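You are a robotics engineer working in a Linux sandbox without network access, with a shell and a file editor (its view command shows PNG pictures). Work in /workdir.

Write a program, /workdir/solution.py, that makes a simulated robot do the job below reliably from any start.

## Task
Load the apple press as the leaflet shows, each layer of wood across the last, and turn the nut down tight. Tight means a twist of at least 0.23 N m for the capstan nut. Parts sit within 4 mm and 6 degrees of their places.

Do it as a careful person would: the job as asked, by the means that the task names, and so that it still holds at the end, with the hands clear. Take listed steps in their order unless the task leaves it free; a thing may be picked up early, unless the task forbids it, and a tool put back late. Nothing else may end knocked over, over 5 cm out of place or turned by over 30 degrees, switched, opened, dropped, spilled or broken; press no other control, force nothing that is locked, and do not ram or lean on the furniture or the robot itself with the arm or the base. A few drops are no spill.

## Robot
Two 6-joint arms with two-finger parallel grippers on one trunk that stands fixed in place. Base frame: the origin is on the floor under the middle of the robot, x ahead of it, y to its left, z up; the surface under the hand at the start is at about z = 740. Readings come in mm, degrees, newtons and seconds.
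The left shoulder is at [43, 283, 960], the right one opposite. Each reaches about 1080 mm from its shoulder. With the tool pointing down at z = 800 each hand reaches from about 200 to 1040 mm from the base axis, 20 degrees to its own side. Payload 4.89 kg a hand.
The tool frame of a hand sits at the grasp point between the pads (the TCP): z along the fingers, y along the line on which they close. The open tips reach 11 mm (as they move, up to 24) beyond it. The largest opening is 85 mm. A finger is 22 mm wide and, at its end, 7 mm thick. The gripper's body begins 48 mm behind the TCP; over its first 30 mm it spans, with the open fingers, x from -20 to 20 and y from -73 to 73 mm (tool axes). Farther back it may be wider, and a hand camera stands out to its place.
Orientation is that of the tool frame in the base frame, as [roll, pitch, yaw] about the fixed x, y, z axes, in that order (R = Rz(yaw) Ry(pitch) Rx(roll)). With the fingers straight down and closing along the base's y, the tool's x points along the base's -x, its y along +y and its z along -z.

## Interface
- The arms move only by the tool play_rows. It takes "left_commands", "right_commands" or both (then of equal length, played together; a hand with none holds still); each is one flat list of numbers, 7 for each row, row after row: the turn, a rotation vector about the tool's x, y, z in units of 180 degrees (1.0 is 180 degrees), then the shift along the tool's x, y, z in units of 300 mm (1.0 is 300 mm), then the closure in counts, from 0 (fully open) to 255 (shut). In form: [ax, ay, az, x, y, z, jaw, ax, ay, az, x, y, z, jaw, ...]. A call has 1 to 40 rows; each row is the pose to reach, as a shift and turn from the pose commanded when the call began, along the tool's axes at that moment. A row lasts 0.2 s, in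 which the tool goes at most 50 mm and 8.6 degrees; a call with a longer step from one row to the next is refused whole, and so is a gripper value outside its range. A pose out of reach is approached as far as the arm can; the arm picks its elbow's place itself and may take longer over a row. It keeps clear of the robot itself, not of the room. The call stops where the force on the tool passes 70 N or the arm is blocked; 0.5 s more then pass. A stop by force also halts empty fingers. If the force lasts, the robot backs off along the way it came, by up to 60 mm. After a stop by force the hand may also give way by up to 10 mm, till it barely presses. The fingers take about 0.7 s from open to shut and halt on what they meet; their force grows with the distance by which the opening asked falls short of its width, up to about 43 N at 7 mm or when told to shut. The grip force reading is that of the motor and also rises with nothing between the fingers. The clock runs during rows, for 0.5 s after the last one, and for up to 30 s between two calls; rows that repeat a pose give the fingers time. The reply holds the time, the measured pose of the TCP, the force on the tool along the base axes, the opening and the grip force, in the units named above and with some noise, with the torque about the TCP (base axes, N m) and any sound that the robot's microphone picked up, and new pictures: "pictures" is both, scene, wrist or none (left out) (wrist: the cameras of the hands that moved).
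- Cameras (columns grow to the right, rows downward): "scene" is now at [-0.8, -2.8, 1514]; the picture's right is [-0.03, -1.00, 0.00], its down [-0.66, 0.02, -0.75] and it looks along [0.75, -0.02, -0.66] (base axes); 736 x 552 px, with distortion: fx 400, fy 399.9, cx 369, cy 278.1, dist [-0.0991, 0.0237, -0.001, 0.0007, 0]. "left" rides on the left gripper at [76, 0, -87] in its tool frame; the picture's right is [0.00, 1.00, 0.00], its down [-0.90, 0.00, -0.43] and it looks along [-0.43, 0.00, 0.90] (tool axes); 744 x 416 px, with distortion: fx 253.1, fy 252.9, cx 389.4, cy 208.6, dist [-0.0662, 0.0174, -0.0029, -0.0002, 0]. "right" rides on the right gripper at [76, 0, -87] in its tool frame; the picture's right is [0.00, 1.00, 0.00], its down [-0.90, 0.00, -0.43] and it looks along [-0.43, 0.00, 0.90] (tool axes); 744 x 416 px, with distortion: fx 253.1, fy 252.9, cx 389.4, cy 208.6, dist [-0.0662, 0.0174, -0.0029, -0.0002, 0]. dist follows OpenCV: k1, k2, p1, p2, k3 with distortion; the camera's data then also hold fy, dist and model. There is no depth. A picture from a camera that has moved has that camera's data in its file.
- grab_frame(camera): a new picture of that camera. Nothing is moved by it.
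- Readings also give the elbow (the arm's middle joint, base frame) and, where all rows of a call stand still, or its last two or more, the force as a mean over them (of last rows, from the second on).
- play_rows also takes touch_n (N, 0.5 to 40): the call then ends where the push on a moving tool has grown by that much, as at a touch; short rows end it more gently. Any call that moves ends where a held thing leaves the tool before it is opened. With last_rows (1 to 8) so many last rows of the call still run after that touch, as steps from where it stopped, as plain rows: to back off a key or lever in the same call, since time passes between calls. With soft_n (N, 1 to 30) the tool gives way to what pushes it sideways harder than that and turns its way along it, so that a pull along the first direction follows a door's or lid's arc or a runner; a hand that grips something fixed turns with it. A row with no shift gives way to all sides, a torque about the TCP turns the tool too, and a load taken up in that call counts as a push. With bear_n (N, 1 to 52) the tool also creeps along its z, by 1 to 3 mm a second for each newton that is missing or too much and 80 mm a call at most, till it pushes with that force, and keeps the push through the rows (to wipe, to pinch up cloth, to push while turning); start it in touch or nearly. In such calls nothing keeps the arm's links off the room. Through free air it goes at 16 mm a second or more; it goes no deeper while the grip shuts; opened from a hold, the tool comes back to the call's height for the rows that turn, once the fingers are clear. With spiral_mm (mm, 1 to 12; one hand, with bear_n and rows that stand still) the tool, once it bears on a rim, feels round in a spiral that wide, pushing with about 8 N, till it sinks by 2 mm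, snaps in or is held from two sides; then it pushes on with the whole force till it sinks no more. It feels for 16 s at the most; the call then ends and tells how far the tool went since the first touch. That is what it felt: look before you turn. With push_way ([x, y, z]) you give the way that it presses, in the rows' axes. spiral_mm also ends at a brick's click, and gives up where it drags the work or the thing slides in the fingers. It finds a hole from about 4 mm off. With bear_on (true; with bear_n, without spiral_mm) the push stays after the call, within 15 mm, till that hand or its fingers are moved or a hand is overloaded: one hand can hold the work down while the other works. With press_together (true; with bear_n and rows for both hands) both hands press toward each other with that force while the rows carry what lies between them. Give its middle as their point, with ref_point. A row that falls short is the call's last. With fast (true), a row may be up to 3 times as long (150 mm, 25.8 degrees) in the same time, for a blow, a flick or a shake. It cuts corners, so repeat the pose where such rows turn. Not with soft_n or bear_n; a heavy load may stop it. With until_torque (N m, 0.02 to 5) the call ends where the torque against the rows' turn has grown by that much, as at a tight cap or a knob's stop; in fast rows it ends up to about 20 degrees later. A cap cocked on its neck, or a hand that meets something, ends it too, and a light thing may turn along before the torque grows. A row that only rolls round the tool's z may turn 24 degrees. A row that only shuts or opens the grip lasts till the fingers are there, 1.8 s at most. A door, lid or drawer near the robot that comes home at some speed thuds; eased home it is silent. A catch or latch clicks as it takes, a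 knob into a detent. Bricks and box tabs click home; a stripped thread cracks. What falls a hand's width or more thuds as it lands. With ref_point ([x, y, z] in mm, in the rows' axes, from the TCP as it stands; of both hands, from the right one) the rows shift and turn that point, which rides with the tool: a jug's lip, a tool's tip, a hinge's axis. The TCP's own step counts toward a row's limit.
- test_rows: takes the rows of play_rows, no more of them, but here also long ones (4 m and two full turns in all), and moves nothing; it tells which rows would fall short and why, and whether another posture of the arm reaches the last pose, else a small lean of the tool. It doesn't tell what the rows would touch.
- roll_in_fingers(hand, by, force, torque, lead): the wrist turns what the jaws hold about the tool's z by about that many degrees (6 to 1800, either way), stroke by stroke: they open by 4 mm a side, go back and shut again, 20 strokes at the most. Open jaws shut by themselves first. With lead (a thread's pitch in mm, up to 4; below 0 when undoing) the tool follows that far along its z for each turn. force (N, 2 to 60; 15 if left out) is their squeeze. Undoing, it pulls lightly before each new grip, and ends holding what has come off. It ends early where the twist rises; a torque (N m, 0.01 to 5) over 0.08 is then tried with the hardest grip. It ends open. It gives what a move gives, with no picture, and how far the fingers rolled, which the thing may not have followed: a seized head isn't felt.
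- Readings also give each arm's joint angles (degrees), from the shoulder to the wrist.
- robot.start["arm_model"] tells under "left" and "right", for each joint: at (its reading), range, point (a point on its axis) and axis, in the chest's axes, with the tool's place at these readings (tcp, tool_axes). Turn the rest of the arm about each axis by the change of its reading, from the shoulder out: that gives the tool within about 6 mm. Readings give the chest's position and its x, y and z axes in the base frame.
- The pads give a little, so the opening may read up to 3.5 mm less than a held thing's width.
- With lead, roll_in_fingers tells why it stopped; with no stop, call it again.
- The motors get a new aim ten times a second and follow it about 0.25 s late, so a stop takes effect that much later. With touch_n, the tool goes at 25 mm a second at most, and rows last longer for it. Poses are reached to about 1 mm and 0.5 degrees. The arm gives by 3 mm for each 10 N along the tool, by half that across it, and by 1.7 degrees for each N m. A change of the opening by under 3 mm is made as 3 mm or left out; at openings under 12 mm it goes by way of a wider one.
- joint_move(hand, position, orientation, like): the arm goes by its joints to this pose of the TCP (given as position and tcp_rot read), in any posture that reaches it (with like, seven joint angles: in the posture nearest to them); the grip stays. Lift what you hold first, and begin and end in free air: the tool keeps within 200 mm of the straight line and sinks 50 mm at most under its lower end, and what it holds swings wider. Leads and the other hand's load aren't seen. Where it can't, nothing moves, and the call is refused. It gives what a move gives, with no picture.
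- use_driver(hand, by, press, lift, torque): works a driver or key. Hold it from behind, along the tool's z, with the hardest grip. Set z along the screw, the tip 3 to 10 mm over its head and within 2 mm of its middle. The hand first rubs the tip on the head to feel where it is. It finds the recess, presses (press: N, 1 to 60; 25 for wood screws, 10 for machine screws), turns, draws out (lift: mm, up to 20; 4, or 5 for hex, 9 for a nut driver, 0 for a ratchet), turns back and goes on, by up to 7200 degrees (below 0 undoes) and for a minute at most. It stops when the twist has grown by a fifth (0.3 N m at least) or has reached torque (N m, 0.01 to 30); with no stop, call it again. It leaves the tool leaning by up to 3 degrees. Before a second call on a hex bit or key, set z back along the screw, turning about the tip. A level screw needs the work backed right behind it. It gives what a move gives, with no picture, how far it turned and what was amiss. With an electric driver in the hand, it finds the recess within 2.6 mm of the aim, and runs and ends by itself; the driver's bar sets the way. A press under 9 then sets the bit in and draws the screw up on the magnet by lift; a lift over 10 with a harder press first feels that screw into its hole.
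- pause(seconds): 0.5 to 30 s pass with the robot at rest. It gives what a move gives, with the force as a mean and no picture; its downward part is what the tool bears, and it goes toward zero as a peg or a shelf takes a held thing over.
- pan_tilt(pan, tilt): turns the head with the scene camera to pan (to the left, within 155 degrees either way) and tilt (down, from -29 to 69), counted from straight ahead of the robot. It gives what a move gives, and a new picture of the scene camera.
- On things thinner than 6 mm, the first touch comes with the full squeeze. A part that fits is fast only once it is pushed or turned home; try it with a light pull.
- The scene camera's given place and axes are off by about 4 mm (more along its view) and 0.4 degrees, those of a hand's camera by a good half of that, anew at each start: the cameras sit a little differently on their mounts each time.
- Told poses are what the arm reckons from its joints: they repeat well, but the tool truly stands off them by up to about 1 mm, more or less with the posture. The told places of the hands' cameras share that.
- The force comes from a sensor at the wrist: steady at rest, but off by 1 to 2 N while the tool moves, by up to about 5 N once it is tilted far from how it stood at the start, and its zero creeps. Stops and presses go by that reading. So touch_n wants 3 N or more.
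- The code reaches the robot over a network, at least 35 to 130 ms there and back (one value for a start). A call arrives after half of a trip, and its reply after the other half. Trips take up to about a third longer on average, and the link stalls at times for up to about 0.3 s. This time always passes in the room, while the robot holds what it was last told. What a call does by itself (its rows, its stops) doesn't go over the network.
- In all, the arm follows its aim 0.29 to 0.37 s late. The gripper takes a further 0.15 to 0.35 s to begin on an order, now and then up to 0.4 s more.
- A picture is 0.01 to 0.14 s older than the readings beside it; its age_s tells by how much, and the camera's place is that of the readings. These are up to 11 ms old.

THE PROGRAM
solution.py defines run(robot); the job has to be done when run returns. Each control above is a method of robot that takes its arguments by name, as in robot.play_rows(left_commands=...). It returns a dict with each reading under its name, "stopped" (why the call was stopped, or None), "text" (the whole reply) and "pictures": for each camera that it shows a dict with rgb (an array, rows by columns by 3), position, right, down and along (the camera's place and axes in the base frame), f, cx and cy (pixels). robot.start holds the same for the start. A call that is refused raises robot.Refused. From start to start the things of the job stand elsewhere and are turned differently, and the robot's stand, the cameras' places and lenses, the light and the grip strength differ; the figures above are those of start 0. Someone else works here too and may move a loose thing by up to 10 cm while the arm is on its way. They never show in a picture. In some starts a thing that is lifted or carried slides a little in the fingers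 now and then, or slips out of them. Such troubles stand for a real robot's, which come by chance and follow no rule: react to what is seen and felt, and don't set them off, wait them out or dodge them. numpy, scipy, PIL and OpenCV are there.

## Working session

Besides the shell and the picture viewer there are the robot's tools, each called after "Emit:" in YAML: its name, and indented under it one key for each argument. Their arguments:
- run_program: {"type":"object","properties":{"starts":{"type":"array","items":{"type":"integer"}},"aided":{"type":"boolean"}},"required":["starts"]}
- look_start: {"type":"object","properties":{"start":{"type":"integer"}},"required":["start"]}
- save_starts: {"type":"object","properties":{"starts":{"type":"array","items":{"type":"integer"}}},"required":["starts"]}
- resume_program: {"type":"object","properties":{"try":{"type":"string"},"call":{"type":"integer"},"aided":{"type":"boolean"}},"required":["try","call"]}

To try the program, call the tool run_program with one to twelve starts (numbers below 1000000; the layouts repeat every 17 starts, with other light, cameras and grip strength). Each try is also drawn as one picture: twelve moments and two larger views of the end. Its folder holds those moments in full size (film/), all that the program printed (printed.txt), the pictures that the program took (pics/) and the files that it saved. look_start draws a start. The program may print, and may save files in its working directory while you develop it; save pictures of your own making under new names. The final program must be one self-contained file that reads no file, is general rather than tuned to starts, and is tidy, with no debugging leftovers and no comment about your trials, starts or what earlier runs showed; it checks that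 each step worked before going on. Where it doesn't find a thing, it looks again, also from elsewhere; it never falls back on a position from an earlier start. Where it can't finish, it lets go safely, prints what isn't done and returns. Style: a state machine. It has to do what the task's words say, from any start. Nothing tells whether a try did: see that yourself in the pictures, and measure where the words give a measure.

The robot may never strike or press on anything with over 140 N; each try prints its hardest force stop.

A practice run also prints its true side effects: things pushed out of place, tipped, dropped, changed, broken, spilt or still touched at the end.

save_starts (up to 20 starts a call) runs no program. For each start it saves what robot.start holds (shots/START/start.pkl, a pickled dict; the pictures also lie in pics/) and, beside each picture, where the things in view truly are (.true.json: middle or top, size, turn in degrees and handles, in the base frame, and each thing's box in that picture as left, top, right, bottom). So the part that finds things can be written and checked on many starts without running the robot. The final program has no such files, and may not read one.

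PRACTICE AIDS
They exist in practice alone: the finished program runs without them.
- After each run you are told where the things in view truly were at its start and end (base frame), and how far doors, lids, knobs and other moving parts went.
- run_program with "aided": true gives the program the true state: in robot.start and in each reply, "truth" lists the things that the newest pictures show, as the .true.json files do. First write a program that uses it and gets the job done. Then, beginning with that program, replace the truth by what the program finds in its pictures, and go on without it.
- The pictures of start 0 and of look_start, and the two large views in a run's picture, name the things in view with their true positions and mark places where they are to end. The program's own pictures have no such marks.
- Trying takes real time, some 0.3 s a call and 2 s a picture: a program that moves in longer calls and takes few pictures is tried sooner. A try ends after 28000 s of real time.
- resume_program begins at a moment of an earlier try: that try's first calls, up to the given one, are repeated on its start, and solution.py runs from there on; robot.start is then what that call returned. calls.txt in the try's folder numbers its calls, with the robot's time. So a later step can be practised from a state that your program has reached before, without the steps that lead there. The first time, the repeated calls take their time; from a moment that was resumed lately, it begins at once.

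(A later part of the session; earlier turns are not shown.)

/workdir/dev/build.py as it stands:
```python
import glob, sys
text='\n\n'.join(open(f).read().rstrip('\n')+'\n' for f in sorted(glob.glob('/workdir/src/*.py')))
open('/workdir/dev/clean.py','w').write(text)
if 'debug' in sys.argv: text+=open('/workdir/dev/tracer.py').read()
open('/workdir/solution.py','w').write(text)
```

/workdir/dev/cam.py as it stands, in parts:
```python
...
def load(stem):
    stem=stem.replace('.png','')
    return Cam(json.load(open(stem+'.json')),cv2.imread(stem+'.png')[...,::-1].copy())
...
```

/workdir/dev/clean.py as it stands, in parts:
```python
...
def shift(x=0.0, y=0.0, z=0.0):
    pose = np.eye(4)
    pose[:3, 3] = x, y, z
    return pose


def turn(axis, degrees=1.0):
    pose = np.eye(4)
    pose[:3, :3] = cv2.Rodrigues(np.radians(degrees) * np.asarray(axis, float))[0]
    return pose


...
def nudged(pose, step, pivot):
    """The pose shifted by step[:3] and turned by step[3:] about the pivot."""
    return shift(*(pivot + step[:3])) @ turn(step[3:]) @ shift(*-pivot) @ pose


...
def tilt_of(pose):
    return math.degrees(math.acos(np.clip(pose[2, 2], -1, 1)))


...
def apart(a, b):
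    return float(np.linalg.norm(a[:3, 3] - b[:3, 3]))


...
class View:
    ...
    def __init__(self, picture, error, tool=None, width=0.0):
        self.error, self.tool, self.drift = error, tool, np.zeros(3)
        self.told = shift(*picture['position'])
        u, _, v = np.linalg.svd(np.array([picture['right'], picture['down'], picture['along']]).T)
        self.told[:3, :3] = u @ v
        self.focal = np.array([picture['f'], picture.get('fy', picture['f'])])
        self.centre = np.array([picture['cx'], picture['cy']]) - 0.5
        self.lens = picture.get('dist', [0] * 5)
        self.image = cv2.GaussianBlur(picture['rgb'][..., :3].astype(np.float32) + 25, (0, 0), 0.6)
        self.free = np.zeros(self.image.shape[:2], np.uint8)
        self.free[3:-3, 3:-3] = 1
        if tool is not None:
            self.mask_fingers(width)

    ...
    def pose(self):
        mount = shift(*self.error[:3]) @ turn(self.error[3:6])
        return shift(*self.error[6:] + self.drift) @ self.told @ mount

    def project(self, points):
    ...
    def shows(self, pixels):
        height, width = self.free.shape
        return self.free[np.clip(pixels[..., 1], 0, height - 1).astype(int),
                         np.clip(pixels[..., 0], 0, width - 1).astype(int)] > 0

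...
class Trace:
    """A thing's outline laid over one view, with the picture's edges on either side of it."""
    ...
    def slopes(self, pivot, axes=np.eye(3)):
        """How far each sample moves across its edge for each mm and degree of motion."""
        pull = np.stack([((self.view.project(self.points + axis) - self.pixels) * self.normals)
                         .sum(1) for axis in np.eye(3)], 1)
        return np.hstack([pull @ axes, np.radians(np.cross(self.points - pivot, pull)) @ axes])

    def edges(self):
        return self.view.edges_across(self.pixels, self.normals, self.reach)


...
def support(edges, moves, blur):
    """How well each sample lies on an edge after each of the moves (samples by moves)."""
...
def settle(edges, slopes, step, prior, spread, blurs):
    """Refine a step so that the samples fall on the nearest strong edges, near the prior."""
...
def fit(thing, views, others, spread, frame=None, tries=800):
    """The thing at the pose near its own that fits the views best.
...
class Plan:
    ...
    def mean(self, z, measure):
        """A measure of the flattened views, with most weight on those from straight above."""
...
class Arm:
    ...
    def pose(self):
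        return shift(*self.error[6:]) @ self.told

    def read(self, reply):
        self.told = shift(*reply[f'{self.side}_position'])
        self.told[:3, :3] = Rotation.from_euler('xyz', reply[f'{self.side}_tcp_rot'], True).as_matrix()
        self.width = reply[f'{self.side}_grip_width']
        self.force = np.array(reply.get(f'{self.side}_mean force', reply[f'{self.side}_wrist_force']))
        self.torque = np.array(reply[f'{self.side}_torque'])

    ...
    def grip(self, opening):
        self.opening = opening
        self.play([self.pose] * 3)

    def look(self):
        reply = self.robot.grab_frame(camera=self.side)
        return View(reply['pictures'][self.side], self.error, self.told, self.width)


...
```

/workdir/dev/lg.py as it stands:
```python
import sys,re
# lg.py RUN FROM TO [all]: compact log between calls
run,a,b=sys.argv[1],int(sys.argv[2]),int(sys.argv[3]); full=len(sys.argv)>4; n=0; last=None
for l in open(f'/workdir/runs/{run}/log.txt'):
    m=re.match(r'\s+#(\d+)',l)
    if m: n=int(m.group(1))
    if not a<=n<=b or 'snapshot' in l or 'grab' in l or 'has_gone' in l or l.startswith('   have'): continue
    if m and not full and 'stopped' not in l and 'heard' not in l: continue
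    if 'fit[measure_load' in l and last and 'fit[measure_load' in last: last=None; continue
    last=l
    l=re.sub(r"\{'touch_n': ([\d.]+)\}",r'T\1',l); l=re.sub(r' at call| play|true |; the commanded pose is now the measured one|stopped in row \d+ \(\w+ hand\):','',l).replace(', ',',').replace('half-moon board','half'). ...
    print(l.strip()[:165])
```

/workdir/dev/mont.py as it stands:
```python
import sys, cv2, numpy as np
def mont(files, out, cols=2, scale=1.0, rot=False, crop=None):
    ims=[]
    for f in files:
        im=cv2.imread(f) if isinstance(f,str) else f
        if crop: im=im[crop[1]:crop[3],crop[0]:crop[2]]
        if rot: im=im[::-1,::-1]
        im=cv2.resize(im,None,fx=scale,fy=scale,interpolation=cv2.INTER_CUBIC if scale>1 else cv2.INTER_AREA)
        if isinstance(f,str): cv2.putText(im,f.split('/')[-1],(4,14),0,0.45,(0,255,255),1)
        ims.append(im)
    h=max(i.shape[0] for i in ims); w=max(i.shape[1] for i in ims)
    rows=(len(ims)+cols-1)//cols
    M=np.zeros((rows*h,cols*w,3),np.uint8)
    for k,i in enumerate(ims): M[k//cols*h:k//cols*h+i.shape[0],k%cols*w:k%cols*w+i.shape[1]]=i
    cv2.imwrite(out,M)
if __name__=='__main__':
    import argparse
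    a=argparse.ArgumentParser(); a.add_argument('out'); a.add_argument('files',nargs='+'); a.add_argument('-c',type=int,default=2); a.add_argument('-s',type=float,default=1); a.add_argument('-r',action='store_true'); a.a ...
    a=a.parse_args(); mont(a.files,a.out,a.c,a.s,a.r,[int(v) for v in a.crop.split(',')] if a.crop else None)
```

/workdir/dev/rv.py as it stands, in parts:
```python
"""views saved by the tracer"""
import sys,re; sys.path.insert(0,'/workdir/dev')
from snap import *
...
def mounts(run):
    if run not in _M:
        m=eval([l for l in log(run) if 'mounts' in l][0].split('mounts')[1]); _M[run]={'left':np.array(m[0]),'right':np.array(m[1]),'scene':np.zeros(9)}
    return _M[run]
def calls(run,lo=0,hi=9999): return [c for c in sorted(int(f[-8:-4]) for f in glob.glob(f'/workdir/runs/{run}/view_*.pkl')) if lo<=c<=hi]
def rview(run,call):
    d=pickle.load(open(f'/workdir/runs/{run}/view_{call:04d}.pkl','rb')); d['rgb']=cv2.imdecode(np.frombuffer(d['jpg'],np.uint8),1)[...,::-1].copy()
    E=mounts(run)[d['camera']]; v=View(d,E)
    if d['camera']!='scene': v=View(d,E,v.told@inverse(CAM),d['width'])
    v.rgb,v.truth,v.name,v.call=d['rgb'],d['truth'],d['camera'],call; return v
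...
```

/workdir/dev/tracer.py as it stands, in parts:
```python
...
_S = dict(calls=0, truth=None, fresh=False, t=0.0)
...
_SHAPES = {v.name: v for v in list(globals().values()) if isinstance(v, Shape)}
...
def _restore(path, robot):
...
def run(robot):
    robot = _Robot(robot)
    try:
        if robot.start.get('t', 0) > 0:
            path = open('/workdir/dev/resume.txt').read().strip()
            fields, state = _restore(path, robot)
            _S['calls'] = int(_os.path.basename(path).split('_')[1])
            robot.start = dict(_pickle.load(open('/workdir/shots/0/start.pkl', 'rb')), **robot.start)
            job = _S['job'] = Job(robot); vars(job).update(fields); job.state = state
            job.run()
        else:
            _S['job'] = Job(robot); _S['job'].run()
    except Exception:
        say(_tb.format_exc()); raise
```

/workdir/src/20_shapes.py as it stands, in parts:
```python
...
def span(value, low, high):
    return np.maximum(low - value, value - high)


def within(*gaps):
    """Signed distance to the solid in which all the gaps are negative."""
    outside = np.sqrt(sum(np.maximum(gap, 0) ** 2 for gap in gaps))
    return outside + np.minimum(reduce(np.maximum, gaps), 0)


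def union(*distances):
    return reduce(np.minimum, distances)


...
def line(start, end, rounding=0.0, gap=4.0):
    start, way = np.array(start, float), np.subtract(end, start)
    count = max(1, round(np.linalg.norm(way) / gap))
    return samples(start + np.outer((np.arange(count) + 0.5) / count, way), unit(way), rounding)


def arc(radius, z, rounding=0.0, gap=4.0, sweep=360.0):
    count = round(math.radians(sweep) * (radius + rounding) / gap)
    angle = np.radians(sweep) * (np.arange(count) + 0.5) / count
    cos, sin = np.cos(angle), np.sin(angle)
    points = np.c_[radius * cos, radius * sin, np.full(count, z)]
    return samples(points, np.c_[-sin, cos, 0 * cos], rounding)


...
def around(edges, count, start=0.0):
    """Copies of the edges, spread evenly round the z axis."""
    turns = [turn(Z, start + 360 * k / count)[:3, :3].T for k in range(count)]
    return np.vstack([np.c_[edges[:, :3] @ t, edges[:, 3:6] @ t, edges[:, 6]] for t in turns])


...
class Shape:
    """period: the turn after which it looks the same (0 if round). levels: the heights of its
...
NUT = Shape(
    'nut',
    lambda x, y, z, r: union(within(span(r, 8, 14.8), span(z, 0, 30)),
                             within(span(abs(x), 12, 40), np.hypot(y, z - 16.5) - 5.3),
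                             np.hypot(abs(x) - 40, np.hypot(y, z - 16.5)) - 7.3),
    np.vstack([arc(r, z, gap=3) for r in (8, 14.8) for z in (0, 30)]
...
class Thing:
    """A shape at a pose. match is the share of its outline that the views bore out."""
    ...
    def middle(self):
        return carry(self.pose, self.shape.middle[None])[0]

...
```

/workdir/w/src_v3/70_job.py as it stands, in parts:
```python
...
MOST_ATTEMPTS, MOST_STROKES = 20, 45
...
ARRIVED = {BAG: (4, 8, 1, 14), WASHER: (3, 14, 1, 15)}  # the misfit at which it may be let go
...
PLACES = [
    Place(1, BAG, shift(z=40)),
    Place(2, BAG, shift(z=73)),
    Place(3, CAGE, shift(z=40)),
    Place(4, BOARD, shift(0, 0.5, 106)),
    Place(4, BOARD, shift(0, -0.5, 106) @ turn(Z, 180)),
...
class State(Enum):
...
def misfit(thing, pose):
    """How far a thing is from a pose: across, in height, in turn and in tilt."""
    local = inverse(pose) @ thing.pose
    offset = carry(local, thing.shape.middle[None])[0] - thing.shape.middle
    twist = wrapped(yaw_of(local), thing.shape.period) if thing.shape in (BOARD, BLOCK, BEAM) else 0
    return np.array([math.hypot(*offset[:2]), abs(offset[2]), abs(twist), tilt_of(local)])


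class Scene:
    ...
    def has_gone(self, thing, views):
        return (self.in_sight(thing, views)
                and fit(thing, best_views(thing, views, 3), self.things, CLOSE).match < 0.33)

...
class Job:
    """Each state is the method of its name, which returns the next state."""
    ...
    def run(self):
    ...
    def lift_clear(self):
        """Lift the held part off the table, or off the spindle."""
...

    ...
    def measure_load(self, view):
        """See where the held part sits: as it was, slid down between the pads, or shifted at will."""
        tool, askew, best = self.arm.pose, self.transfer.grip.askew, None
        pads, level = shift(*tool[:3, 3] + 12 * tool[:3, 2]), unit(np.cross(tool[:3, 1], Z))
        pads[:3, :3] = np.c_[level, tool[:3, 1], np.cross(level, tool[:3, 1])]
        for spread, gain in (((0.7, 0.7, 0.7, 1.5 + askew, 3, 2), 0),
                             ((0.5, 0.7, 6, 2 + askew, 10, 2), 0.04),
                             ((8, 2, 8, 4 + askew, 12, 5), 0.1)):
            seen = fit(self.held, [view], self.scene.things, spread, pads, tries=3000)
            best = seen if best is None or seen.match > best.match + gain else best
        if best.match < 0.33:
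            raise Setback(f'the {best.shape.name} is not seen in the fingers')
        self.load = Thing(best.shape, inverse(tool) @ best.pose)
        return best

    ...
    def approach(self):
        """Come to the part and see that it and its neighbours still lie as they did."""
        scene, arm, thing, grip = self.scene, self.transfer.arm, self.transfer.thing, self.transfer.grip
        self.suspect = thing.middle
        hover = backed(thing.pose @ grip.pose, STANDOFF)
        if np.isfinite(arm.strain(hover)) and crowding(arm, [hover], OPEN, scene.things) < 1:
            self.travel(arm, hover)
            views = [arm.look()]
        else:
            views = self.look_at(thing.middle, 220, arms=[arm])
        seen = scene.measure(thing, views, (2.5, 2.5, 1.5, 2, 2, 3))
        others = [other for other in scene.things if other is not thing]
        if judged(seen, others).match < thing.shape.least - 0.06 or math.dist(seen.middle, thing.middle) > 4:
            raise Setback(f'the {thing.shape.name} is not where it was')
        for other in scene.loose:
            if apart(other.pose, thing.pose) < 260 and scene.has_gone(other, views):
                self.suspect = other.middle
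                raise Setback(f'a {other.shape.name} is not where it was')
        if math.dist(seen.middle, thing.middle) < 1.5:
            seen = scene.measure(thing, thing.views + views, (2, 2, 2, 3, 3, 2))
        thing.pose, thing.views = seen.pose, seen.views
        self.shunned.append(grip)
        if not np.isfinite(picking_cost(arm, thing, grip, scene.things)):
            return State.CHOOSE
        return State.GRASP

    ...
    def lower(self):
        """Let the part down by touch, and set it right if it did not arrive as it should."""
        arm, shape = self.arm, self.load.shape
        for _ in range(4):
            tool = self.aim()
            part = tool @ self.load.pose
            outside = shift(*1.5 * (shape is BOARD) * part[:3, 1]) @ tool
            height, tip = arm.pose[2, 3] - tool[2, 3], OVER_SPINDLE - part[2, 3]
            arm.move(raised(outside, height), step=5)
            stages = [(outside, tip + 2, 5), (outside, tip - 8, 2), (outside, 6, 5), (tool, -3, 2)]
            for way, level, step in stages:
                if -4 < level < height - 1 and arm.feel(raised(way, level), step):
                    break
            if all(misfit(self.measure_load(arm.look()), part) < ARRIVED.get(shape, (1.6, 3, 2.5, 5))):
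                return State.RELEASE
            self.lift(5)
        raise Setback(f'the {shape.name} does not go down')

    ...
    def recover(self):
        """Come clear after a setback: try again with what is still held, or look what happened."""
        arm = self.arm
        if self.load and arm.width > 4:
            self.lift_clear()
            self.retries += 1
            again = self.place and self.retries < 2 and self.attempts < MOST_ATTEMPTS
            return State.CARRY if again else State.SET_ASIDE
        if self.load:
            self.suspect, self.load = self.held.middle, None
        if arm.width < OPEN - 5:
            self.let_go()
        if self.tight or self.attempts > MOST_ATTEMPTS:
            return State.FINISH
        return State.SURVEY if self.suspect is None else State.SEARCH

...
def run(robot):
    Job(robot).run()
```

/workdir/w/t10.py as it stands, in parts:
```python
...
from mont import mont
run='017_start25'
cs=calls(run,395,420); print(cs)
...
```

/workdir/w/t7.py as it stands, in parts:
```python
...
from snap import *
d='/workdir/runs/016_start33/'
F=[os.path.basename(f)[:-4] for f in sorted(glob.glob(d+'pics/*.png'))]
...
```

View /workdir/w/a.png

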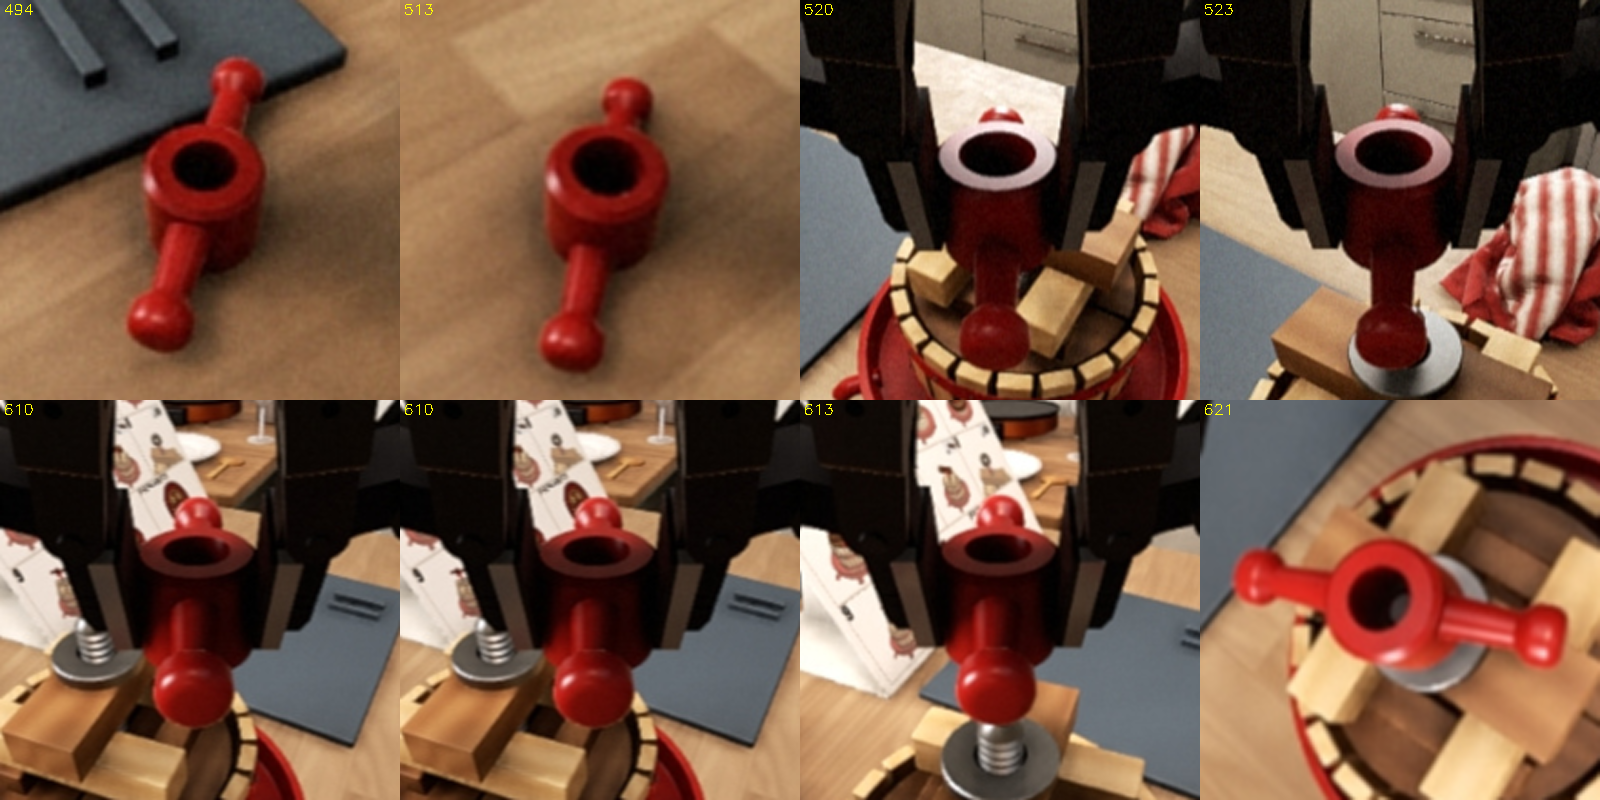

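```bash
cd /workdir && export OMP_NUM_THREADS=1 OPENBLAS_NUM_THREADS=1 && python3 - <<'EOF'
p='dev/tracer.py'; s=open(p).read()
s=s.replace("""            fields, state = _restore(path, robot)
            _S['calls'] = int(_os.path.basename(path).split('_')[1])
            robot.start = dict(_pickle.load(open('/workdir/shots/0/start.pkl', 'rb')), **robot.start)
""","""            robot.start = dict(_pickle.load(open('/workdir/shots/0/start.pkl', 'rb')), **robot.start)
            if path.endswith('.py'):
                exec(open(path).read(), globals()); return _resume(robot)
            fields, state = _restore(path, robot)
            _S['calls'] = int(_os.path.basename(path).split('_')[1])
""")
open(p,'w').write(s)
EOF
grep -n "^  #51[0-3] " runs/017_start32/log.txt | cut -c1-200; sed -n 509,514p runs/017_start32/calls.txt; grep -n "have" runs/017_start32/log.txt | awk -F: '$1>1230 && $1<1400' | cut -c1-120 | tail -18; grep -n "== CHOOSE at call 511" runs/017_start32/log.txt
```

```text
1281:  #510 t1028 play 9  r [827.5, -74.8, 988.9] [180.0, -24.2, 79.8] w85.3 F[-1.3, -0.1, 0.5] T[-0.02, -0.13, -0.06]
1282:  #511 t0 grab  {'camera': 'right'}
1313:  #512 t1033 play 16  r [521.9, -414.8, 854.5] [-175.8, 12.1, 141.2] w85.3 F[0.0, -0.1, -0.6] T[0.02, -0.01, 0.02]
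1314:  #513 t0 grab  {'camera': 'right'}
509 1025.2 s grab_frame
510 1027.8 s play_rows
511 1028.0 s grab_frame
512 1033.4 s play_rows
513 1033.5 s grab_frame
514 1035.0 s play_rows
1291:   have pan m0.75 [835.4, -22.2, 740.0] yaw 0.0 tilt 0.0 | ERR [-1.6, -0.2, 0.0] dyaw 0.0 true tilt 0
1292:   have spout m0.71 [835.4, -22.2, 740.0] yaw 138.7 tilt 0.0
1293:   have bag m0.00 [835.1, -22.6, 779.5] yaw 33.4 tilt 0.3 | ERR [-3.8, 1.4, 0.0] dyaw 0.0 true tilt 0
1294:   have bag m0.00 [836.5, -24.0, 812.8] yaw -27.6 tilt 0.3 | ERR [-1.4, -0.0, 0.3] dyaw 0.0 true tilt 0
1295:   have cage m0.00 [835.2, -20.8, 780.1] yaw -20.8 tilt 0.4 | ERR [-1.5, -0.0, 0.6] dyaw 0.0 true tilt 0
1296:   have half-moon board m0.00 [834.6, -20.4, 845.9] yaw 93.7 tilt 0.8 | ERR [-1.7, -0.3, 0.2] dyaw -0.3 true tilt 0
1297:   have half-moon board m0.00 [837.3, -21.4, 845.9] yaw -86.0 tilt 0.6 | ERR [-1.4, -0.1, 0.2] dyaw 0.0 true tilt 0
1298:   have block m0.00 [834.1, 8.9, 871.9] yaw -176.2 tilt 2.1 | ERR [-2.0, 0.5, -0.1] dyaw -0.2 true tilt 0
1299:   have block m0.00 [837.5, -52.9, 872.0] yaw 4.0 tilt 1.8 | ERR [-1.6, -0.6, -0.0] dyaw 1.0 true tilt 0
1300:   have beam m0.00 [835.6, -22.8, 894.1] yaw -86.5 tilt 0.1 | ERR [-1.4, -0.8, 0.1] dyaw 0.5 true tilt 0
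1301:   have washer m0.00 [835.8, -22.7, 913.9] yaw 13.6 tilt 0.1 | ERR [-2.2, -0.7, 0.4] dyaw 0.0 true tilt 180
1302:   have nut m0.58 [532.0, -436.0, 740.8] yaw 140.0 tilt 4.2 | ERR [-1.3, -0.2, 0.7] dyaw 10.0 true tilt 180
1303:   have slate m0.74 [848.8, -332.7, 740.0] yaw 85.3 tilt 0.0
1304:   have slate m0.72 [829.9, 258.7, 740.0] yaw 89.9 tilt 0.0
1305:   have rails m0.55 [753.2, -395.3, 750.0] yaw -4.9 tilt 0.0
1306:   have leaflet m0.61 [1120.8, -403.7, 744.0] yaw 179.1 tilt 0.4
1307:   have cloth m0.00 [1108.0, -80.0, 740.0] yaw 0.0 tilt 0.0
1308:== CHOOSE at call 511
```

```bash
cd /workdir && export OMP_NUM_THREADS=1 OPENBLAS_NUM_THREADS=1 && python3 - <<'EOF'
p='src/70_job.py'; s=open(p).read()
s=s.replace("""            if apart(other.pose, thing.pose) < 260 and scene.has_gone(other, views):""",
"""            if self.attempts < 3 and apart(other.pose, thing.pose) < 260 and scene.has_gone(other, views):""")
s=s.replace("""            if all(misfit(self.measure_load(arm.look()), part) < ARRIVED.get(shape, (1.6, 3, 2.5, 5))):
                return State.RELEASE
""","""            limits = ARRIVED.get(shape, (1.6, 3, 2.5, 5))
            if (all(misfit(self.held, part) < np.minimum(limits, (4, 1.5, 3, 15)))
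                    or all(misfit(self.measure_load(arm.look()), part) < limits)):
                return State.RELEASE
""")
s=s.replace("""            best = seen if best is None or seen.match > best.match + gain else best
""","""            best = seen if best is None or seen.match > max(best.match, 4 * gain) + gain else best
""")
s=s.replace("""        if self.load and arm.width > 4:
            self.lift_clear()""","""        if self.load:
            arm.grip(0)
        if self.load and arm.width > 4:
            self.lift_clear()""")
open(p,'w').write(s)
EOF
cat > w/res_flip.py <<'EOF'
def _from_log(robot, run, first, last, stacked):
    import re
    job = _S['job'] = Job(robot); L = open(f'/workdir/runs/{run}/log.txt').read().split('\n')
    m = eval([l for l in L if 'mounts' in l][0].split('mounts')[1])
    for arm, e in zip(job.arms, m): arm.error[:] = e
    things = []
    for l in L[first - 1:last]:
        m = re.match(r'   have (.*) m([\d.]+) (\[.*?\]) yaw ([-\d.]+) tilt ([\d.]+)', l)
        things.append(Thing(_SHAPES[m.group(1)], shift(*eval(m.group(3))) @ turn(Z, float(m.group(4))), float(m.group(2))))
    sc = job.scene; sc.pan, sc.spout = things[:2]
    sc.stack = dict(zip(PLACES, things[2:2 + stacked]))
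    sc.loose = things[2 + stacked:12]; sc.fixtures = things[12:]
    job.most_stacked = stacked
    return job
def _resume(robot):
    job = _from_log(robot, '017_start32', 1291, 1307, 9); _S['calls'] = 511
    job.arm = job.arms[1]
    NUT.edges = NUT.edges * (1, 1, -1, 1, 1, -1, 1) + (0, 0, 30, 0, 0, 0, 0)
    global MOST_STROKES; MOST_STROKES = 12
    job.state = State.CHOOSE; job.run()
EOF
echo /workdir/w/res_flip.py > dev/resume.txt; echo none > dev/mode.txt; python3 dev/build.py debug
```

```text
(no output)
```

Emit:
resume_program:
  try: "017_start32"
  call: 511
  aided: true

```text
start 32: the program ran to its end; ended at 1905 s after 416 calls; force stops 0; side effects: ap moon0 was dropped, not set down; ap washer was dropped, not set down; ap cake0 was dropped, not set down; picture: runs/018_start32/film.png
truly, at the start (base frame, mm): apple press pan middle [837.0, -22.0, 840.0], turned -86.0 degrees; slatted cage middle [984.0, 359.0, 789.0], turned -49.0 degrees; pomace bag middle [753.0, 188.0, 766.0], turned -90.0 degrees; pomace bag middle [894.0, -433.0, 766.0], turned -75.0 degrees; half-moon board middle [738.0, 332.0, 763.0], turned -90.0 degrees; press block middle [938.0, -228.0, 761.0], turned -95.0 degrees; half-moon board middle [933.0, 172.0, 763.0], turned -11.0 degrees; press block middle [906.0, -314.0, 761.0], turned 95.0 degrees; cross beam middle [801.0, -219.0, 760.0], turned 55.0 degrees; iron washer middle [763.0, -378.0, 761.0], turned 167.0 degrees; capstan nut middle [667.0, -380.0, 755.0], turned 131.0 degrees; cage board middle [830.0, 260.0, 745.0], turned -90.0 degrees; block board middle [850.0, -331.0, 749.0], turned -95.0 degrees
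truly, at the end (base frame, mm): apple press pan middle [837.0, -22.0, 840.0], turned -86.0 degrees; slatted cage middle [837.0, -21.0, 822.0], turned -86.0 degrees; pomace bag middle [838.0, -24.0, 829.0], turned -148.0 degrees; pomace bag middle [839.0, -24.0, 796.0], turned -87.0 degrees; half-moon board middle [805.0, -22.0, 859.0], turned 94.0 degrees; press block middle [836.0, 8.0, 883.0], turned -86.0 degrees; half-moon board middle [870.0, -19.0, 859.0], turned -86.0 degrees; press block middle [839.0, -52.0, 883.0], turned 93.0 degrees; cross beam middle [837.0, -22.0, 904.0], turned -87.0 degrees; iron washer middle [838.0, -22.0, 917.0], turned 110.0 degrees; capstan nut middle [838.0, -22.0, 936.0], turned -150.0 degrees
check: a part has left its place
search: a half-moon board is not found
survey: a half-moon board is not found
survey: a half-moon board is not found
survey: a half-moon board is not found
survey: a half-moon board is not found
survey: a half-moon board is not found
survey: a half-moon board is not found
survey: a half-moon board is not found
survey: a bag is not found
survey: no free way for the left arm
survey: a bag is not found
survey: no free way for the left arm
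survey: no free way for the left arm
survey: a bag is not found
survey: no free way for the left arm
survey: no free way for the left arm
survey: a bag is not found
survey: no free way for the left arm
survey: no free way for the left arm
Not done: placing a bag, placing a bag, placing a cage, placing a half-moon board, placing a half-moon board, placing a block, placing a block, placing a beam, placing a washer, placing a nut, tightening the nut
```

```bash
cd /workdir && python3 dev/lg.py 018_start32 511 560 | grep -v "fit\[fp\|mounts" | cut -c1-170 | head -50
```

```text
fit[measure] nut n1 m0.53 moved [0.4,0.7,0.3] [532.4,-434.9,741.1] yaw 139.8 tilt 1.7 | ERR [-1.6,-0.3,1.1] dyaw 9.8 tilt 180
fit[measure] nut n1 m0.46 moved [1.0,-0.9,0.1] [533.3,-435.7,740.1] yaw 138.4 tilt 0.0 | ERR [-0.7,-0.7,0.1] dyaw 8.4 tilt 180
fit[measure] nut n1 m0.53 moved [0.5,0.8,0.4] [532.3,-434.6,741.2] yaw 138.4 tilt 2.5 | ERR [-1.5,-0.2,1.2] dyaw 8.4 tilt 180
fit[measure] nut n1 m0.51 moved [0.9,-0.6,0.1] [533.2,-435.2,740.1] yaw 138.4 tilt 0.0 | ERR [-0.8,-0.2,0.1] dyaw 8.4 tilt 180
== GRASP 513
== CARRY 518
fit[load] nut n1 m0.40 moved [0.0,0.4,0.3] [765.4,-56.7,968.0] yaw -145.6 tilt 1.8 | ERR [-1.2,-0.9,-0.0] dyaw 8.4 tilt 180
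fit[load] nut n1 m0.49 moved [-2.3,1.2,-1.2] [761.3,-57.0,966.6] yaw -151.9 tilt 8.8 | ERR [-3.5,-0.1,-1.6] dyaw 2.1 tilt 180
fit[load] nut n1 m0.40 moved [-0.2,0.5,0.1] [836.2,-21.4,968.0] yaw -146.3 tilt 0.9 | ERR [-0.8,-0.6,1.0] dyaw 8.7 tilt 178
== LOWER 523
fit[load] nut n1 m0.40 moved [0.2,-0.1,-0.1] [836.0,-20.9,930.3] yaw -146.4 tilt 0.9 | ERR [-0.8,0.0,0.3] dyaw 8.6 tilt 179
fit[load] nut n1 m0.46 moved [-0.1,0.1,0.3] [835.7,-21.1,930.7] yaw -154.6 tilt 1.5 | ERR [-1.1,0.2,0.7] dyaw 0.4 tilt 179
== RELEASE 529
== CHECK 531
fit[check] nut n1 m0.57 moved [-3.1,-2.6,-0.2] [832.9,-22.9,932.8] yaw -149.6 tilt 0.8 | ERR [-5.3,-1.0,11.8] dyaw 0.4 tilt 180
fit[check] nut n2 m0.60 moved [0.4,0.2,-11.4] [835.2,-21.6,921.6] yaw -149.6 tilt 2.6 | ERR [-2.2,0.8,0.6] dyaw 0.4 tilt 180
fit[review_stack] cage n2 m0.73 moved [0.2,-0.7,-0.1] [835.2,-20.8,780.0] yaw -20.7 tilt 0.3 | ERR [-1.7,0.3,0.5] dyaw 0.0 tilt 0
fit[review_stack] block n2 m0.69 moved [-0.5,-0.9,0.1] [833.5,8.7,872.0] yaw -176.4 tilt 0.4 | ERR [-2.5,0.8,-0.0] dyaw -0.4 tilt 0
** SETBACK a part has left its place
== RECOVER 536
== SEARCH 536
fit[find_parts] nut n3 m0.53 moved [0.7,-0.0,-1.2] [836.5,-21.9,920.4] yaw -149.5 tilt 1.5 | ERR [-1.6,0.5,-0.6] dyaw 0.5 tilt 180
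fit[find_parts] block n3 m0.66 moved [-0.4,-0.8,-0.6] [833.5,8.5,871.3] yaw -176.2 tilt 0.5 | ERR [-2.4,0.5,-0.7] dyaw -0.2 tilt 0
fit[find_parts] beam n3 m0.69 moved [0.0,0.3,-0.4] [835.6,-22.0,893.7] yaw -86.4 tilt 0.3 | ERR [-1.5,-0.0,-0.3] dyaw 0.6 tilt 0
fit[find_parts] washer n3 m0.60 moved [-0.1,-0.4,-0.9] [835.4,-22.8,913.0] yaw 13.6 tilt 3.3 | ERR [-2.4,-0.6,-0.5] dyaw 0.0 tilt 180
fit[review_stack] cage n3 m0.68 moved [0.5,-0.4,-0.4] [835.7,-20.6,779.7] yaw -20.6 tilt 0.3 | ERR [-1.4,0.2,0.2] dyaw 0.0 tilt 0
fit[review_stack] half n3 m0.52 moved [0.7,-0.4,-0.2] [835.3,-20.4,846.0] yaw 93.7 tilt 0.8 | ERR [-1.3,-0.4,-0.4] dyaw -0.3 tilt 0
fit[find_parts] nut n3 m0.55 moved [-0.3,-0.1,-0.6] [836.8,-22.1,919.8] yaw -149.5 tilt 3.6 | ERR [-1.9,0.4,-1.2] dyaw 0.5 tilt 180
fit[find_parts] beam n3 m0.68 moved [0.0,0.0,-0.1] [835.6,-22.0,893.6] yaw -86.5 tilt 0.3 | ERR [-1.5,-0.0,-0.4] dyaw 0.5 tilt 0
fit[find_parts] washer n3 m0.60 moved [-0.0,-0.0,-0.1] [835.4,-22.9,912.9] yaw 13.6 tilt 4.3 | ERR [-2.5,-0.7,-0.7] dyaw 0.0 tilt 180
fit[find_parts] half n3 m0.52 moved [0.8,-0.4,-0.5] [835.4,-20.5,845.7] yaw 93.7 tilt 1.0 | ERR [-1.2,-0.4,-0.6] dyaw -0.3 tilt 0
fit[find_parts] block n3 m0.68 moved [0.2,0.4,-0.3] [837.6,-52.2,871.7] yaw 3.2 tilt 0.6 | ERR [-1.5,-0.1,-0.3] dyaw 0.2 tilt 0
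** SETBACK a half is not found
== RECOVER 542
== SURVEY 542
```

```bash
cd /workdir && grep -n "review_stack\|SETBACK" runs/018_start32/log.txt | head -24 | cut -c1-175; python3 - <<'EOF'
import re
for l in open('/workdir/runs/018_start32/log.txt'):
    m=re.match(r'\s+#(\d+)',l)
    if m and 523<=int(m.group(1))<=531: print(l.strip()[:150])
EOF
```

```text
54:    fit[review_stack] cage n2 m0.73 moved [0.2, -0.7, -0.1] [835.2, -20.8, 780.0] yaw -20.7 tilt 0.3 | ERR [-1.7, 0.3, 0.5] dyaw 0.0 true tilt 0
55:    fit[review_stack] block n2 m0.69 moved [-0.5, -0.9, 0.1] [833.5, 8.7, 872.0] yaw -176.4 tilt 0.4 | ERR [-2.5, 0.8, -0.0] dyaw -0.4 true tilt 0
56:** SETBACK a part has left its place
72:    fit[review_stack] cage n3 m0.68 moved [0.5, -0.4, -0.4] [835.7, -20.6, 779.7] yaw -20.6 tilt 0.3 | ERR [-1.4, 0.2, 0.2] dyaw 0.0 true tilt 0
73:    fit[review_stack] half-moon board n3 m0.52 moved [0.7, -0.4, -0.2] [835.3, -20.4, 846.0] yaw 93.7 tilt 0.8 | ERR [-1.3, -0.4, -0.4] dyaw -0.3 true tilt 0
79:** SETBACK a half-moon board is not found
111:    fit[review_stack] cage n3 m0.66 moved [0.5, -0.4, -0.1] [836.9, -20.5, 780.0] yaw -20.5 tilt 0.3 | ERR [-0.2, 0.2, 0.5] dyaw 0.0 true tilt 0
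116:** SETBACK a half-moon board is not found
148:    fit[review_stack] cage n3 m0.64 moved [0.9, -0.9, 0.6] [837.6, -22.1, 780.7] yaw -20.8 tilt 0.4 | ERR [0.3, -1.1, 1.2] dyaw 0.0 true tilt 0
154:** SETBACK a half-moon board is not found
186:    fit[review_stack] cage n3 m0.63 moved [-0.3, -0.2, 0.2] [836.9, -21.5, 780.3] yaw -20.9 tilt 0.6 | ERR [-0.5, -0.8, 0.8] dyaw 0.0 true tilt 0
189:** SETBACK a half-moon board is not found
221:    fit[review_stack] cage n3 m0.65 moved [1.0, -0.8, -0.2] [837.7, -21.4, 779.9] yaw -20.8 tilt 0.4 | ERR [0.4, -0.3, 0.4] dyaw 0.0 true tilt 0
224:** SETBACK a half-moon board is not found
256:    fit[review_stack] cage n3 m0.65 moved [0.5, -0.6, 0.7] [837.2, -21.6, 780.8] yaw -20.7 tilt 0.2 | ERR [0.1, -0.7, 1.3] dyaw 0.0 true tilt 0
261:** SETBACK a half-moon board is not found
293:    fit[review_stack] cage n3 m0.60 moved [1.0, -1.2, 1.0] [837.9, -22.5, 781.1] yaw -20.7 tilt 0.2 | ERR [0.8, -1.5, 1.6] dyaw 0.0 true tilt 0
296:** SETBACK a half-moon board is not found
328:    fit[review_stack] cage n3 m0.66 moved [0.7, -0.5, 0.1] [837.2, -20.7, 780.2] yaw -20.6 tilt 0.3 | ERR [0.1, 0.1, 0.7] dyaw 0.0 true tilt 0
329:    fit[review_stack] half-moon board n3 m0.41 moved [1.5, -0.2, 0.2] [839.8, -21.4, 846.2] yaw -85.3 tilt 0.9 | ERR [1.3, 0.0, 0.1] dyaw 0.7 true tilt 0
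334:** SETBACK a half-moon board is not found
366:    fit[review_stack] bag n3 m0.22 moved [-2.2, -2.8, -0.6] [835.8, -27.3, 812.2] yaw -28.1 tilt 1.7 | ERR [-2.6, -3.1, -0.3] dyaw 0.0 true tilt 0
373:** SETBACK a bag is not found
384:** SETBACK no free way for the left arm
#523 t0 grab  {'camera': 'right'}
#524 t1054 play 2  r [831.3, -22.8, 998.5] [-178.5, 12.5, -146.4] w31.5 F[-1.0, -0.3, -1.3] T[0.05, -0.11, 0.03]
#525 t1056 play 6 {'touch_n': 5.0} r [832.0, -23.4, 971.8] [-178.2, 12.8, -146.3] w31.5 F[-1.2, 0.3, -1.5] T[-0.02, -0.13, 0.01]
#526 t1058 play 5 {'touch_n': 5.0} r [832.2, -23.2, 962.3] [-177.9, 12.6, -146.6] w31.5 F[-0.8, 0.1, -1.3] T[0.0, -0.07, 0.03]
#527 t1059 play 2 {'touch_n': 5.0} r [831.3, -23.2, 969.3] [-177.9, 12.5, -146.6] w31.5 F[-0.4, 0.1, -2.0] T[0.01, -0.05, 0.02]
#528 t1060 play 5 {'touch_n': 5.0} r [832.0, -23.0, 960.7] [-178.6, 12.4, -146.8] w31.5 F[-1.1, -0.3, -1.6] T[0.05, -0.12, 0.02]
#529 t0 grab  {'camera': 'right'}
#530 t1062 play 3  r [832.0, -22.9, 960.6] [-178.6, 12.4, -146.3] w36.8 F[-0.47, -0.22, 0.06] T[0.03, -0.01, 0.02]
#531 t1064 play 7  r [825.6, -26.4, 991.7] [-178.6, 12.4, -146.3] w36.8 F[-1.2, -0.3, 0.3] T[0.07, -0.13, 0.01]
```

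```bash
cd /workdir && export OMP_NUM_THREADS=1 OPENBLAS_NUM_THREADS=1 && cat > w/t12.py <<'EOF'
import sys; sys.path.insert(0,'/workdir/dev')
from rv import *
from mont import mont
FL=shift(z=30)@turn(X,180)
def true_nut(v):
    t=[t for t in v.truth if 'nut' in t['name']][0]
    P=shift(*t['centre'])@turn(Z,t['yaw'])@turn(X,t['tilt'] if t['tilt']>45 else 0)@shift(z=-15)
    return Thing(NUT,P)
def overlay(v,th,r=50,size=500,draw=True):
    c=v.project(th.middle[None])[0]; k=r*v.focal[0]/np.linalg.norm(v.pose[:3,3]-th.middle); s=size/(2*k)
    M=np.array([[s,0,size/2-s*c[0]],[0,s,size/2-s*c[1]]])
    im=cv2.warpAffine(np.ascontiguousarray(v.rgb[...,::-1]),M,(size,size),flags=cv2.INTER_CUBIC)
    im=(255*(im/255.)**0.7).astype(np.uint8)
    if draw:
        tr=Trace(th,v,(),3); sup=support(tr.edges(),np.zeros((len(tr.points),1)),1.0)[:,0]
        for p,q in zip(tr.pixels,sup): cv2.circle(im,tuple(np.rint(M@np.r_[p,1]).astype(int)),2,(0,255,0) if q>0.45 else (255,128,0),-1)
    im=im[::-1,::-1].copy(); cv2.putText(im,f'{v.call} {th.match:.2f}',(3,14),0,0.5,(0,255,255)); return im
if __name__=='__main__':
    ims=[]
    for run,c in [('017_start32',494),('017_start32',513),('017_start32',582),('017_start32',621),('017_start32',520),('017_start32',610)]:
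        v=rview(run,c); th=true_nut(v)
        opts=[th] if tilt_of(th.pose)<45 or tilt_of(th.pose)>135 else [th,Thing(NUT,th.pose@FL)]
        fs=[fit(o,[v],[],(1.5,1.5,0.5,1,1,1)) for o in opts]; print(c,[round(f.match,2) for f in fs])
        ims.append(overlay(v,max(fs,key=lambda f:f.match)))
    mont(ims,'w/a.png',3,1)
EOF
python3 w/t12.py
```

```text
494 [0.61]
513 [0.59]
582 [0.49, 0.48]
621 [0.58]
520 [0.39]
610 [0.52]
```

View /workdir/w/a.png

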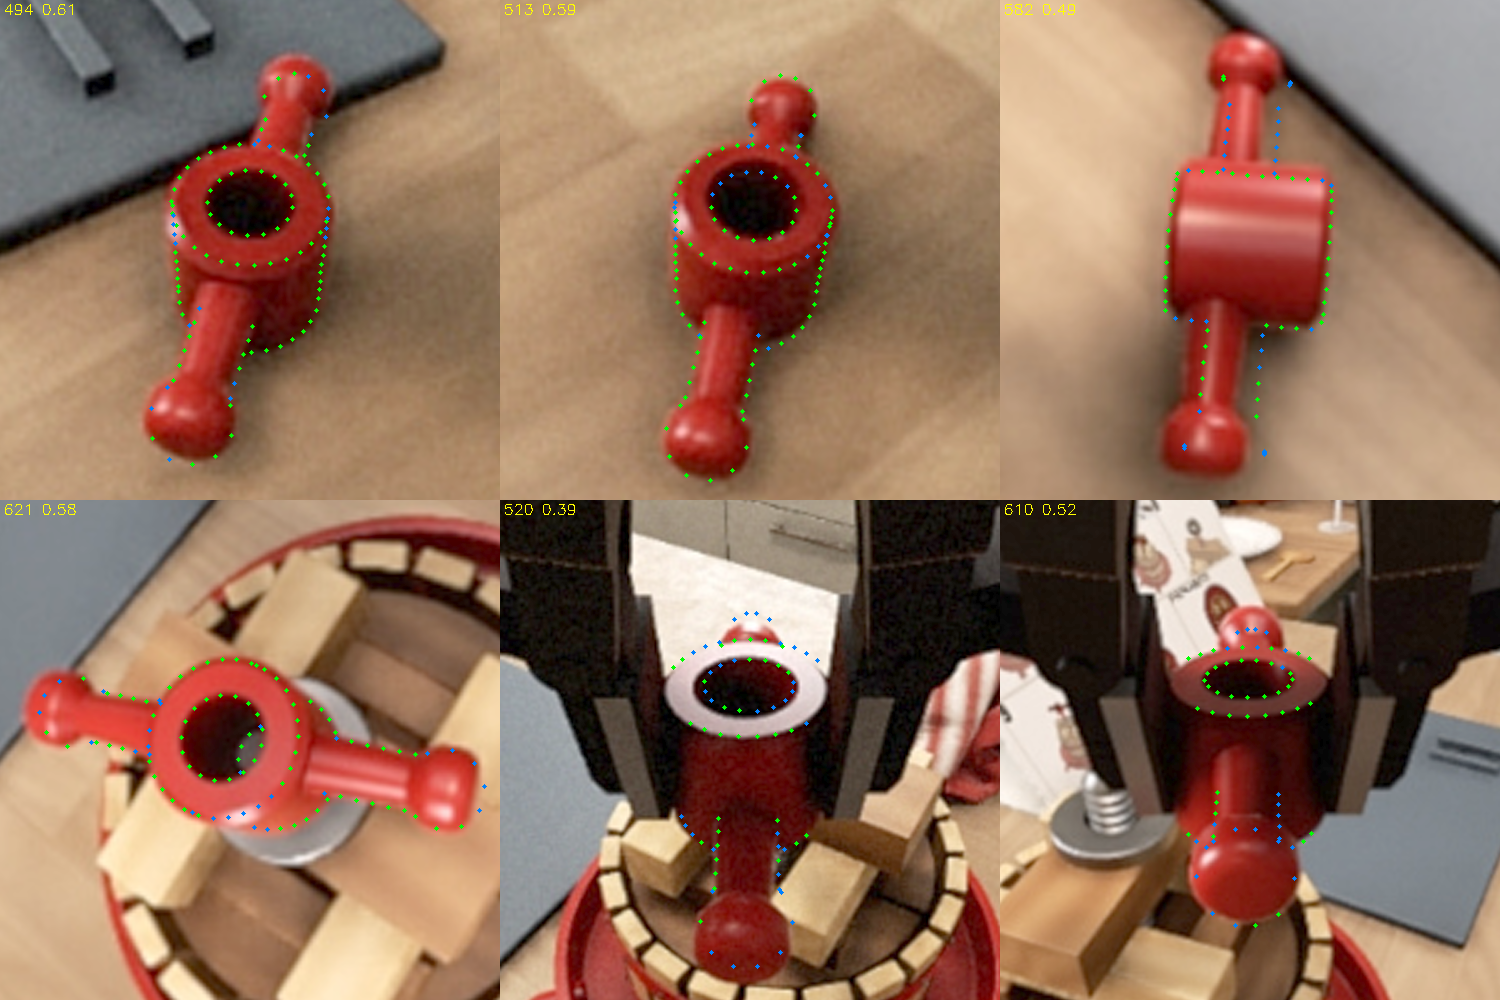

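```bash
cd /workdir && export OMP_NUM_THREADS=1 OPENBLAS_NUM_THREADS=1 && cat > w/t13.py <<'EOF'
import sys; sys.path.insert(0,'/workdir/dev'); sys.path.insert(0,'/workdir/w')
from t12 import *
def make(az=19.5,ar=4.5,kx=39.5,kr=4.0,kround=3.6,kh=1.5,rt=8.0,rb=9.0,ro=14.8,rtop=14.6,h=30):
    knob=turn(Y,90)[:3,:3].T
    def lathe(e,x): return np.c_[e[:,:3]@knob+(x,0,az),e[:,3:6]@knob,e[:,6]]
    arm=np.vstack([line((16,0,az),(33,0,az),ar,gap=2.5)]+[lathe(arc(kr,0,kround,gap=3),kx+d) for d in (-kh,kh)]+[line((kx-kh,0,az),(kx+kh,0,az),kr+kround,gap=1.5)])
    return Shape('nut',lambda x,y,z,r: union(within(span(r,rt,min(ro,rtop)),span(z,0,h)),within(span(abs(x),12,40),np.hypot(y,z-az)-ar),within(abs(abs(x)-kx)-kh,np.hypot(y,z-az)-kr)-kround),
      np.vstack([arc(rt,h,gap=3),arc(rtop,h,gap=3),arc(rb,0,gap=3),arc(ro,0,gap=3),line((0,0,0),(0,0,h),ro,gap=3),around(arm,2)]),period=180,height=30,levels=(22,),on_side=NUT.on_side)
def cases():
    out=[]
    for run in ['017_start32','017_start18','017_start25','016_start17','016_start23','016_start27','016_start33','018_start32']:
        if not calls(run): continue
        try: mounts(run)
        except Exception: continue
        got=[]
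        for c in calls(run):
            d=pickle.load(open(f'/workdir/runs/{run}/view_{c:04d}.pkl','rb'))
            if d['camera']=='scene': continue
            t=[t for t in d['truth'] if 'nut' in t['name']]
            if t and np.linalg.norm(np.subtract(d['position'],t[0]['centre']))<215 and (t[0]['tilt']<3 or t[0]['tilt']>177 or t[0]['tilt']==90): got.append(c)
        out+=[(run,c) for c in got]
    return out
if __name__=='__main__':
    cs=cases(); print(len(cs))
    keep=[]
    S=make()
    for run,c in cs:
        v=rview(run,c); th=true_nut(v); th=Thing(S,th.pose)
        if v.shows(v.project(th.points)).mean()<0.5: continue
        opts=[th] if not 45<tilt_of(th.pose)<135 else [th,Thing(S,th.pose@FL)]
        f=max([fit(o,[v],[],(1.5,1.5,0.5,0.5,0.5,1)) for o in opts],key=lambda f:f.match); keep.append((v,f.pose))
    keep=[k for i,k in enumerate(keep) if tilt_of(k[1])>45 or i%2==0]
    print(len(keep),[round(tilt_of(k[1])) for k in keep])
    def score(p,refit=False):
        S=make(**p); tot=[]
        for i,(v,P) in enumerate(keep):
            tr=Trace(Thing(S,P),v,(),4); e=tr.edges(); sl=tr.slopes(P[:3,3]); st=settle(e,sl,np.zeros(6),np.zeros(6),(1.5,1.5,0.5,0.5,0.5,1),[1.2,1,0.8,0.8])
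            tot.append(support(e,(sl@st)[:,None],1.0).mean())
            if refit: keep[i]=(v,nudged(P,st,P[:3,3]))
        return np.mean(tot)
    p=dict(az=19.5,ar=4.5,kx=39.5,kr=4.0,kround=3.6,kh=1.5,rt=8.0,rb=9.0,ro=14.8,rtop=14.6,h=30)
    best=score(p,True); print(best)
    for step in (0.8,0.4,0.4,0.2,0.2):
        for k in p:
            for d in (step,-step):
                while True:
                    q=dict(p); q[k]=round(p[k]+d,2)
                    if q['kh']<0.3 or q['kr']<0.5: break
                    s=score(q)
                    if s>best: best,p=s,q
                    else: break
        best=score(p,True); print(round(best,3),p)
EOF
time python3 w/t13.py
```

```text
31
12 [0, 180, 180, 90, 0, 0, 0, 0, 0, 0, 0, 0]
0.5652409843728288
0.662 {'az': 21.1, 'ar': 5.3, 'kx': 40.3, 'kr': 4.0, 'kround': 3.6, 'kh': 1.5, 'rt': 8.0, 'rb': 9.8, 'ro': 15.6, 'rtop': 15.4, 'h': 30}
0.694 {'az': 20.3, 'ar': 5.3, 'kx': 40.3, 'kr': 4.0, 'kround': 3.6, 'kh': 1.9, 'rt': 8.4, 'rb': 9.4, 'ro': 15.2, 'rtop': 15.8, 'h': 29.6}
0.694 {'az': 20.3, 'ar': 5.3, 'kx': 40.3, 'kr': 4.0, 'kround': 3.6, 'kh': 1.9, 'rt': 8.4, 'rb': 9.4, 'ro': 15.2, 'rtop': 15.8, 'h': 30.0}
0.698 {'az': 20.3, 'ar': 5.1, 'kx': 40.3, 'kr': 4.0, 'kround': 3.6, 'kh': 1.9, 'rt': 8.2, 'rb': 9.4, 'ro': 15.4, 'rtop': 15.8, 'h': 30.0}
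0.703 {'az': 20.3, 'ar': 5.3, 'kx': 40.1, 'kr': 4.0, 'kround': 3.6, 'kh': 1.9, 'rt': 8.2, 'rb': 9.4, 'ro': 15.4, 'rtop': 15.8, 'h': 29.8}
real	0m4.619s
user	0m4.439s
sys	0m0.136s
```

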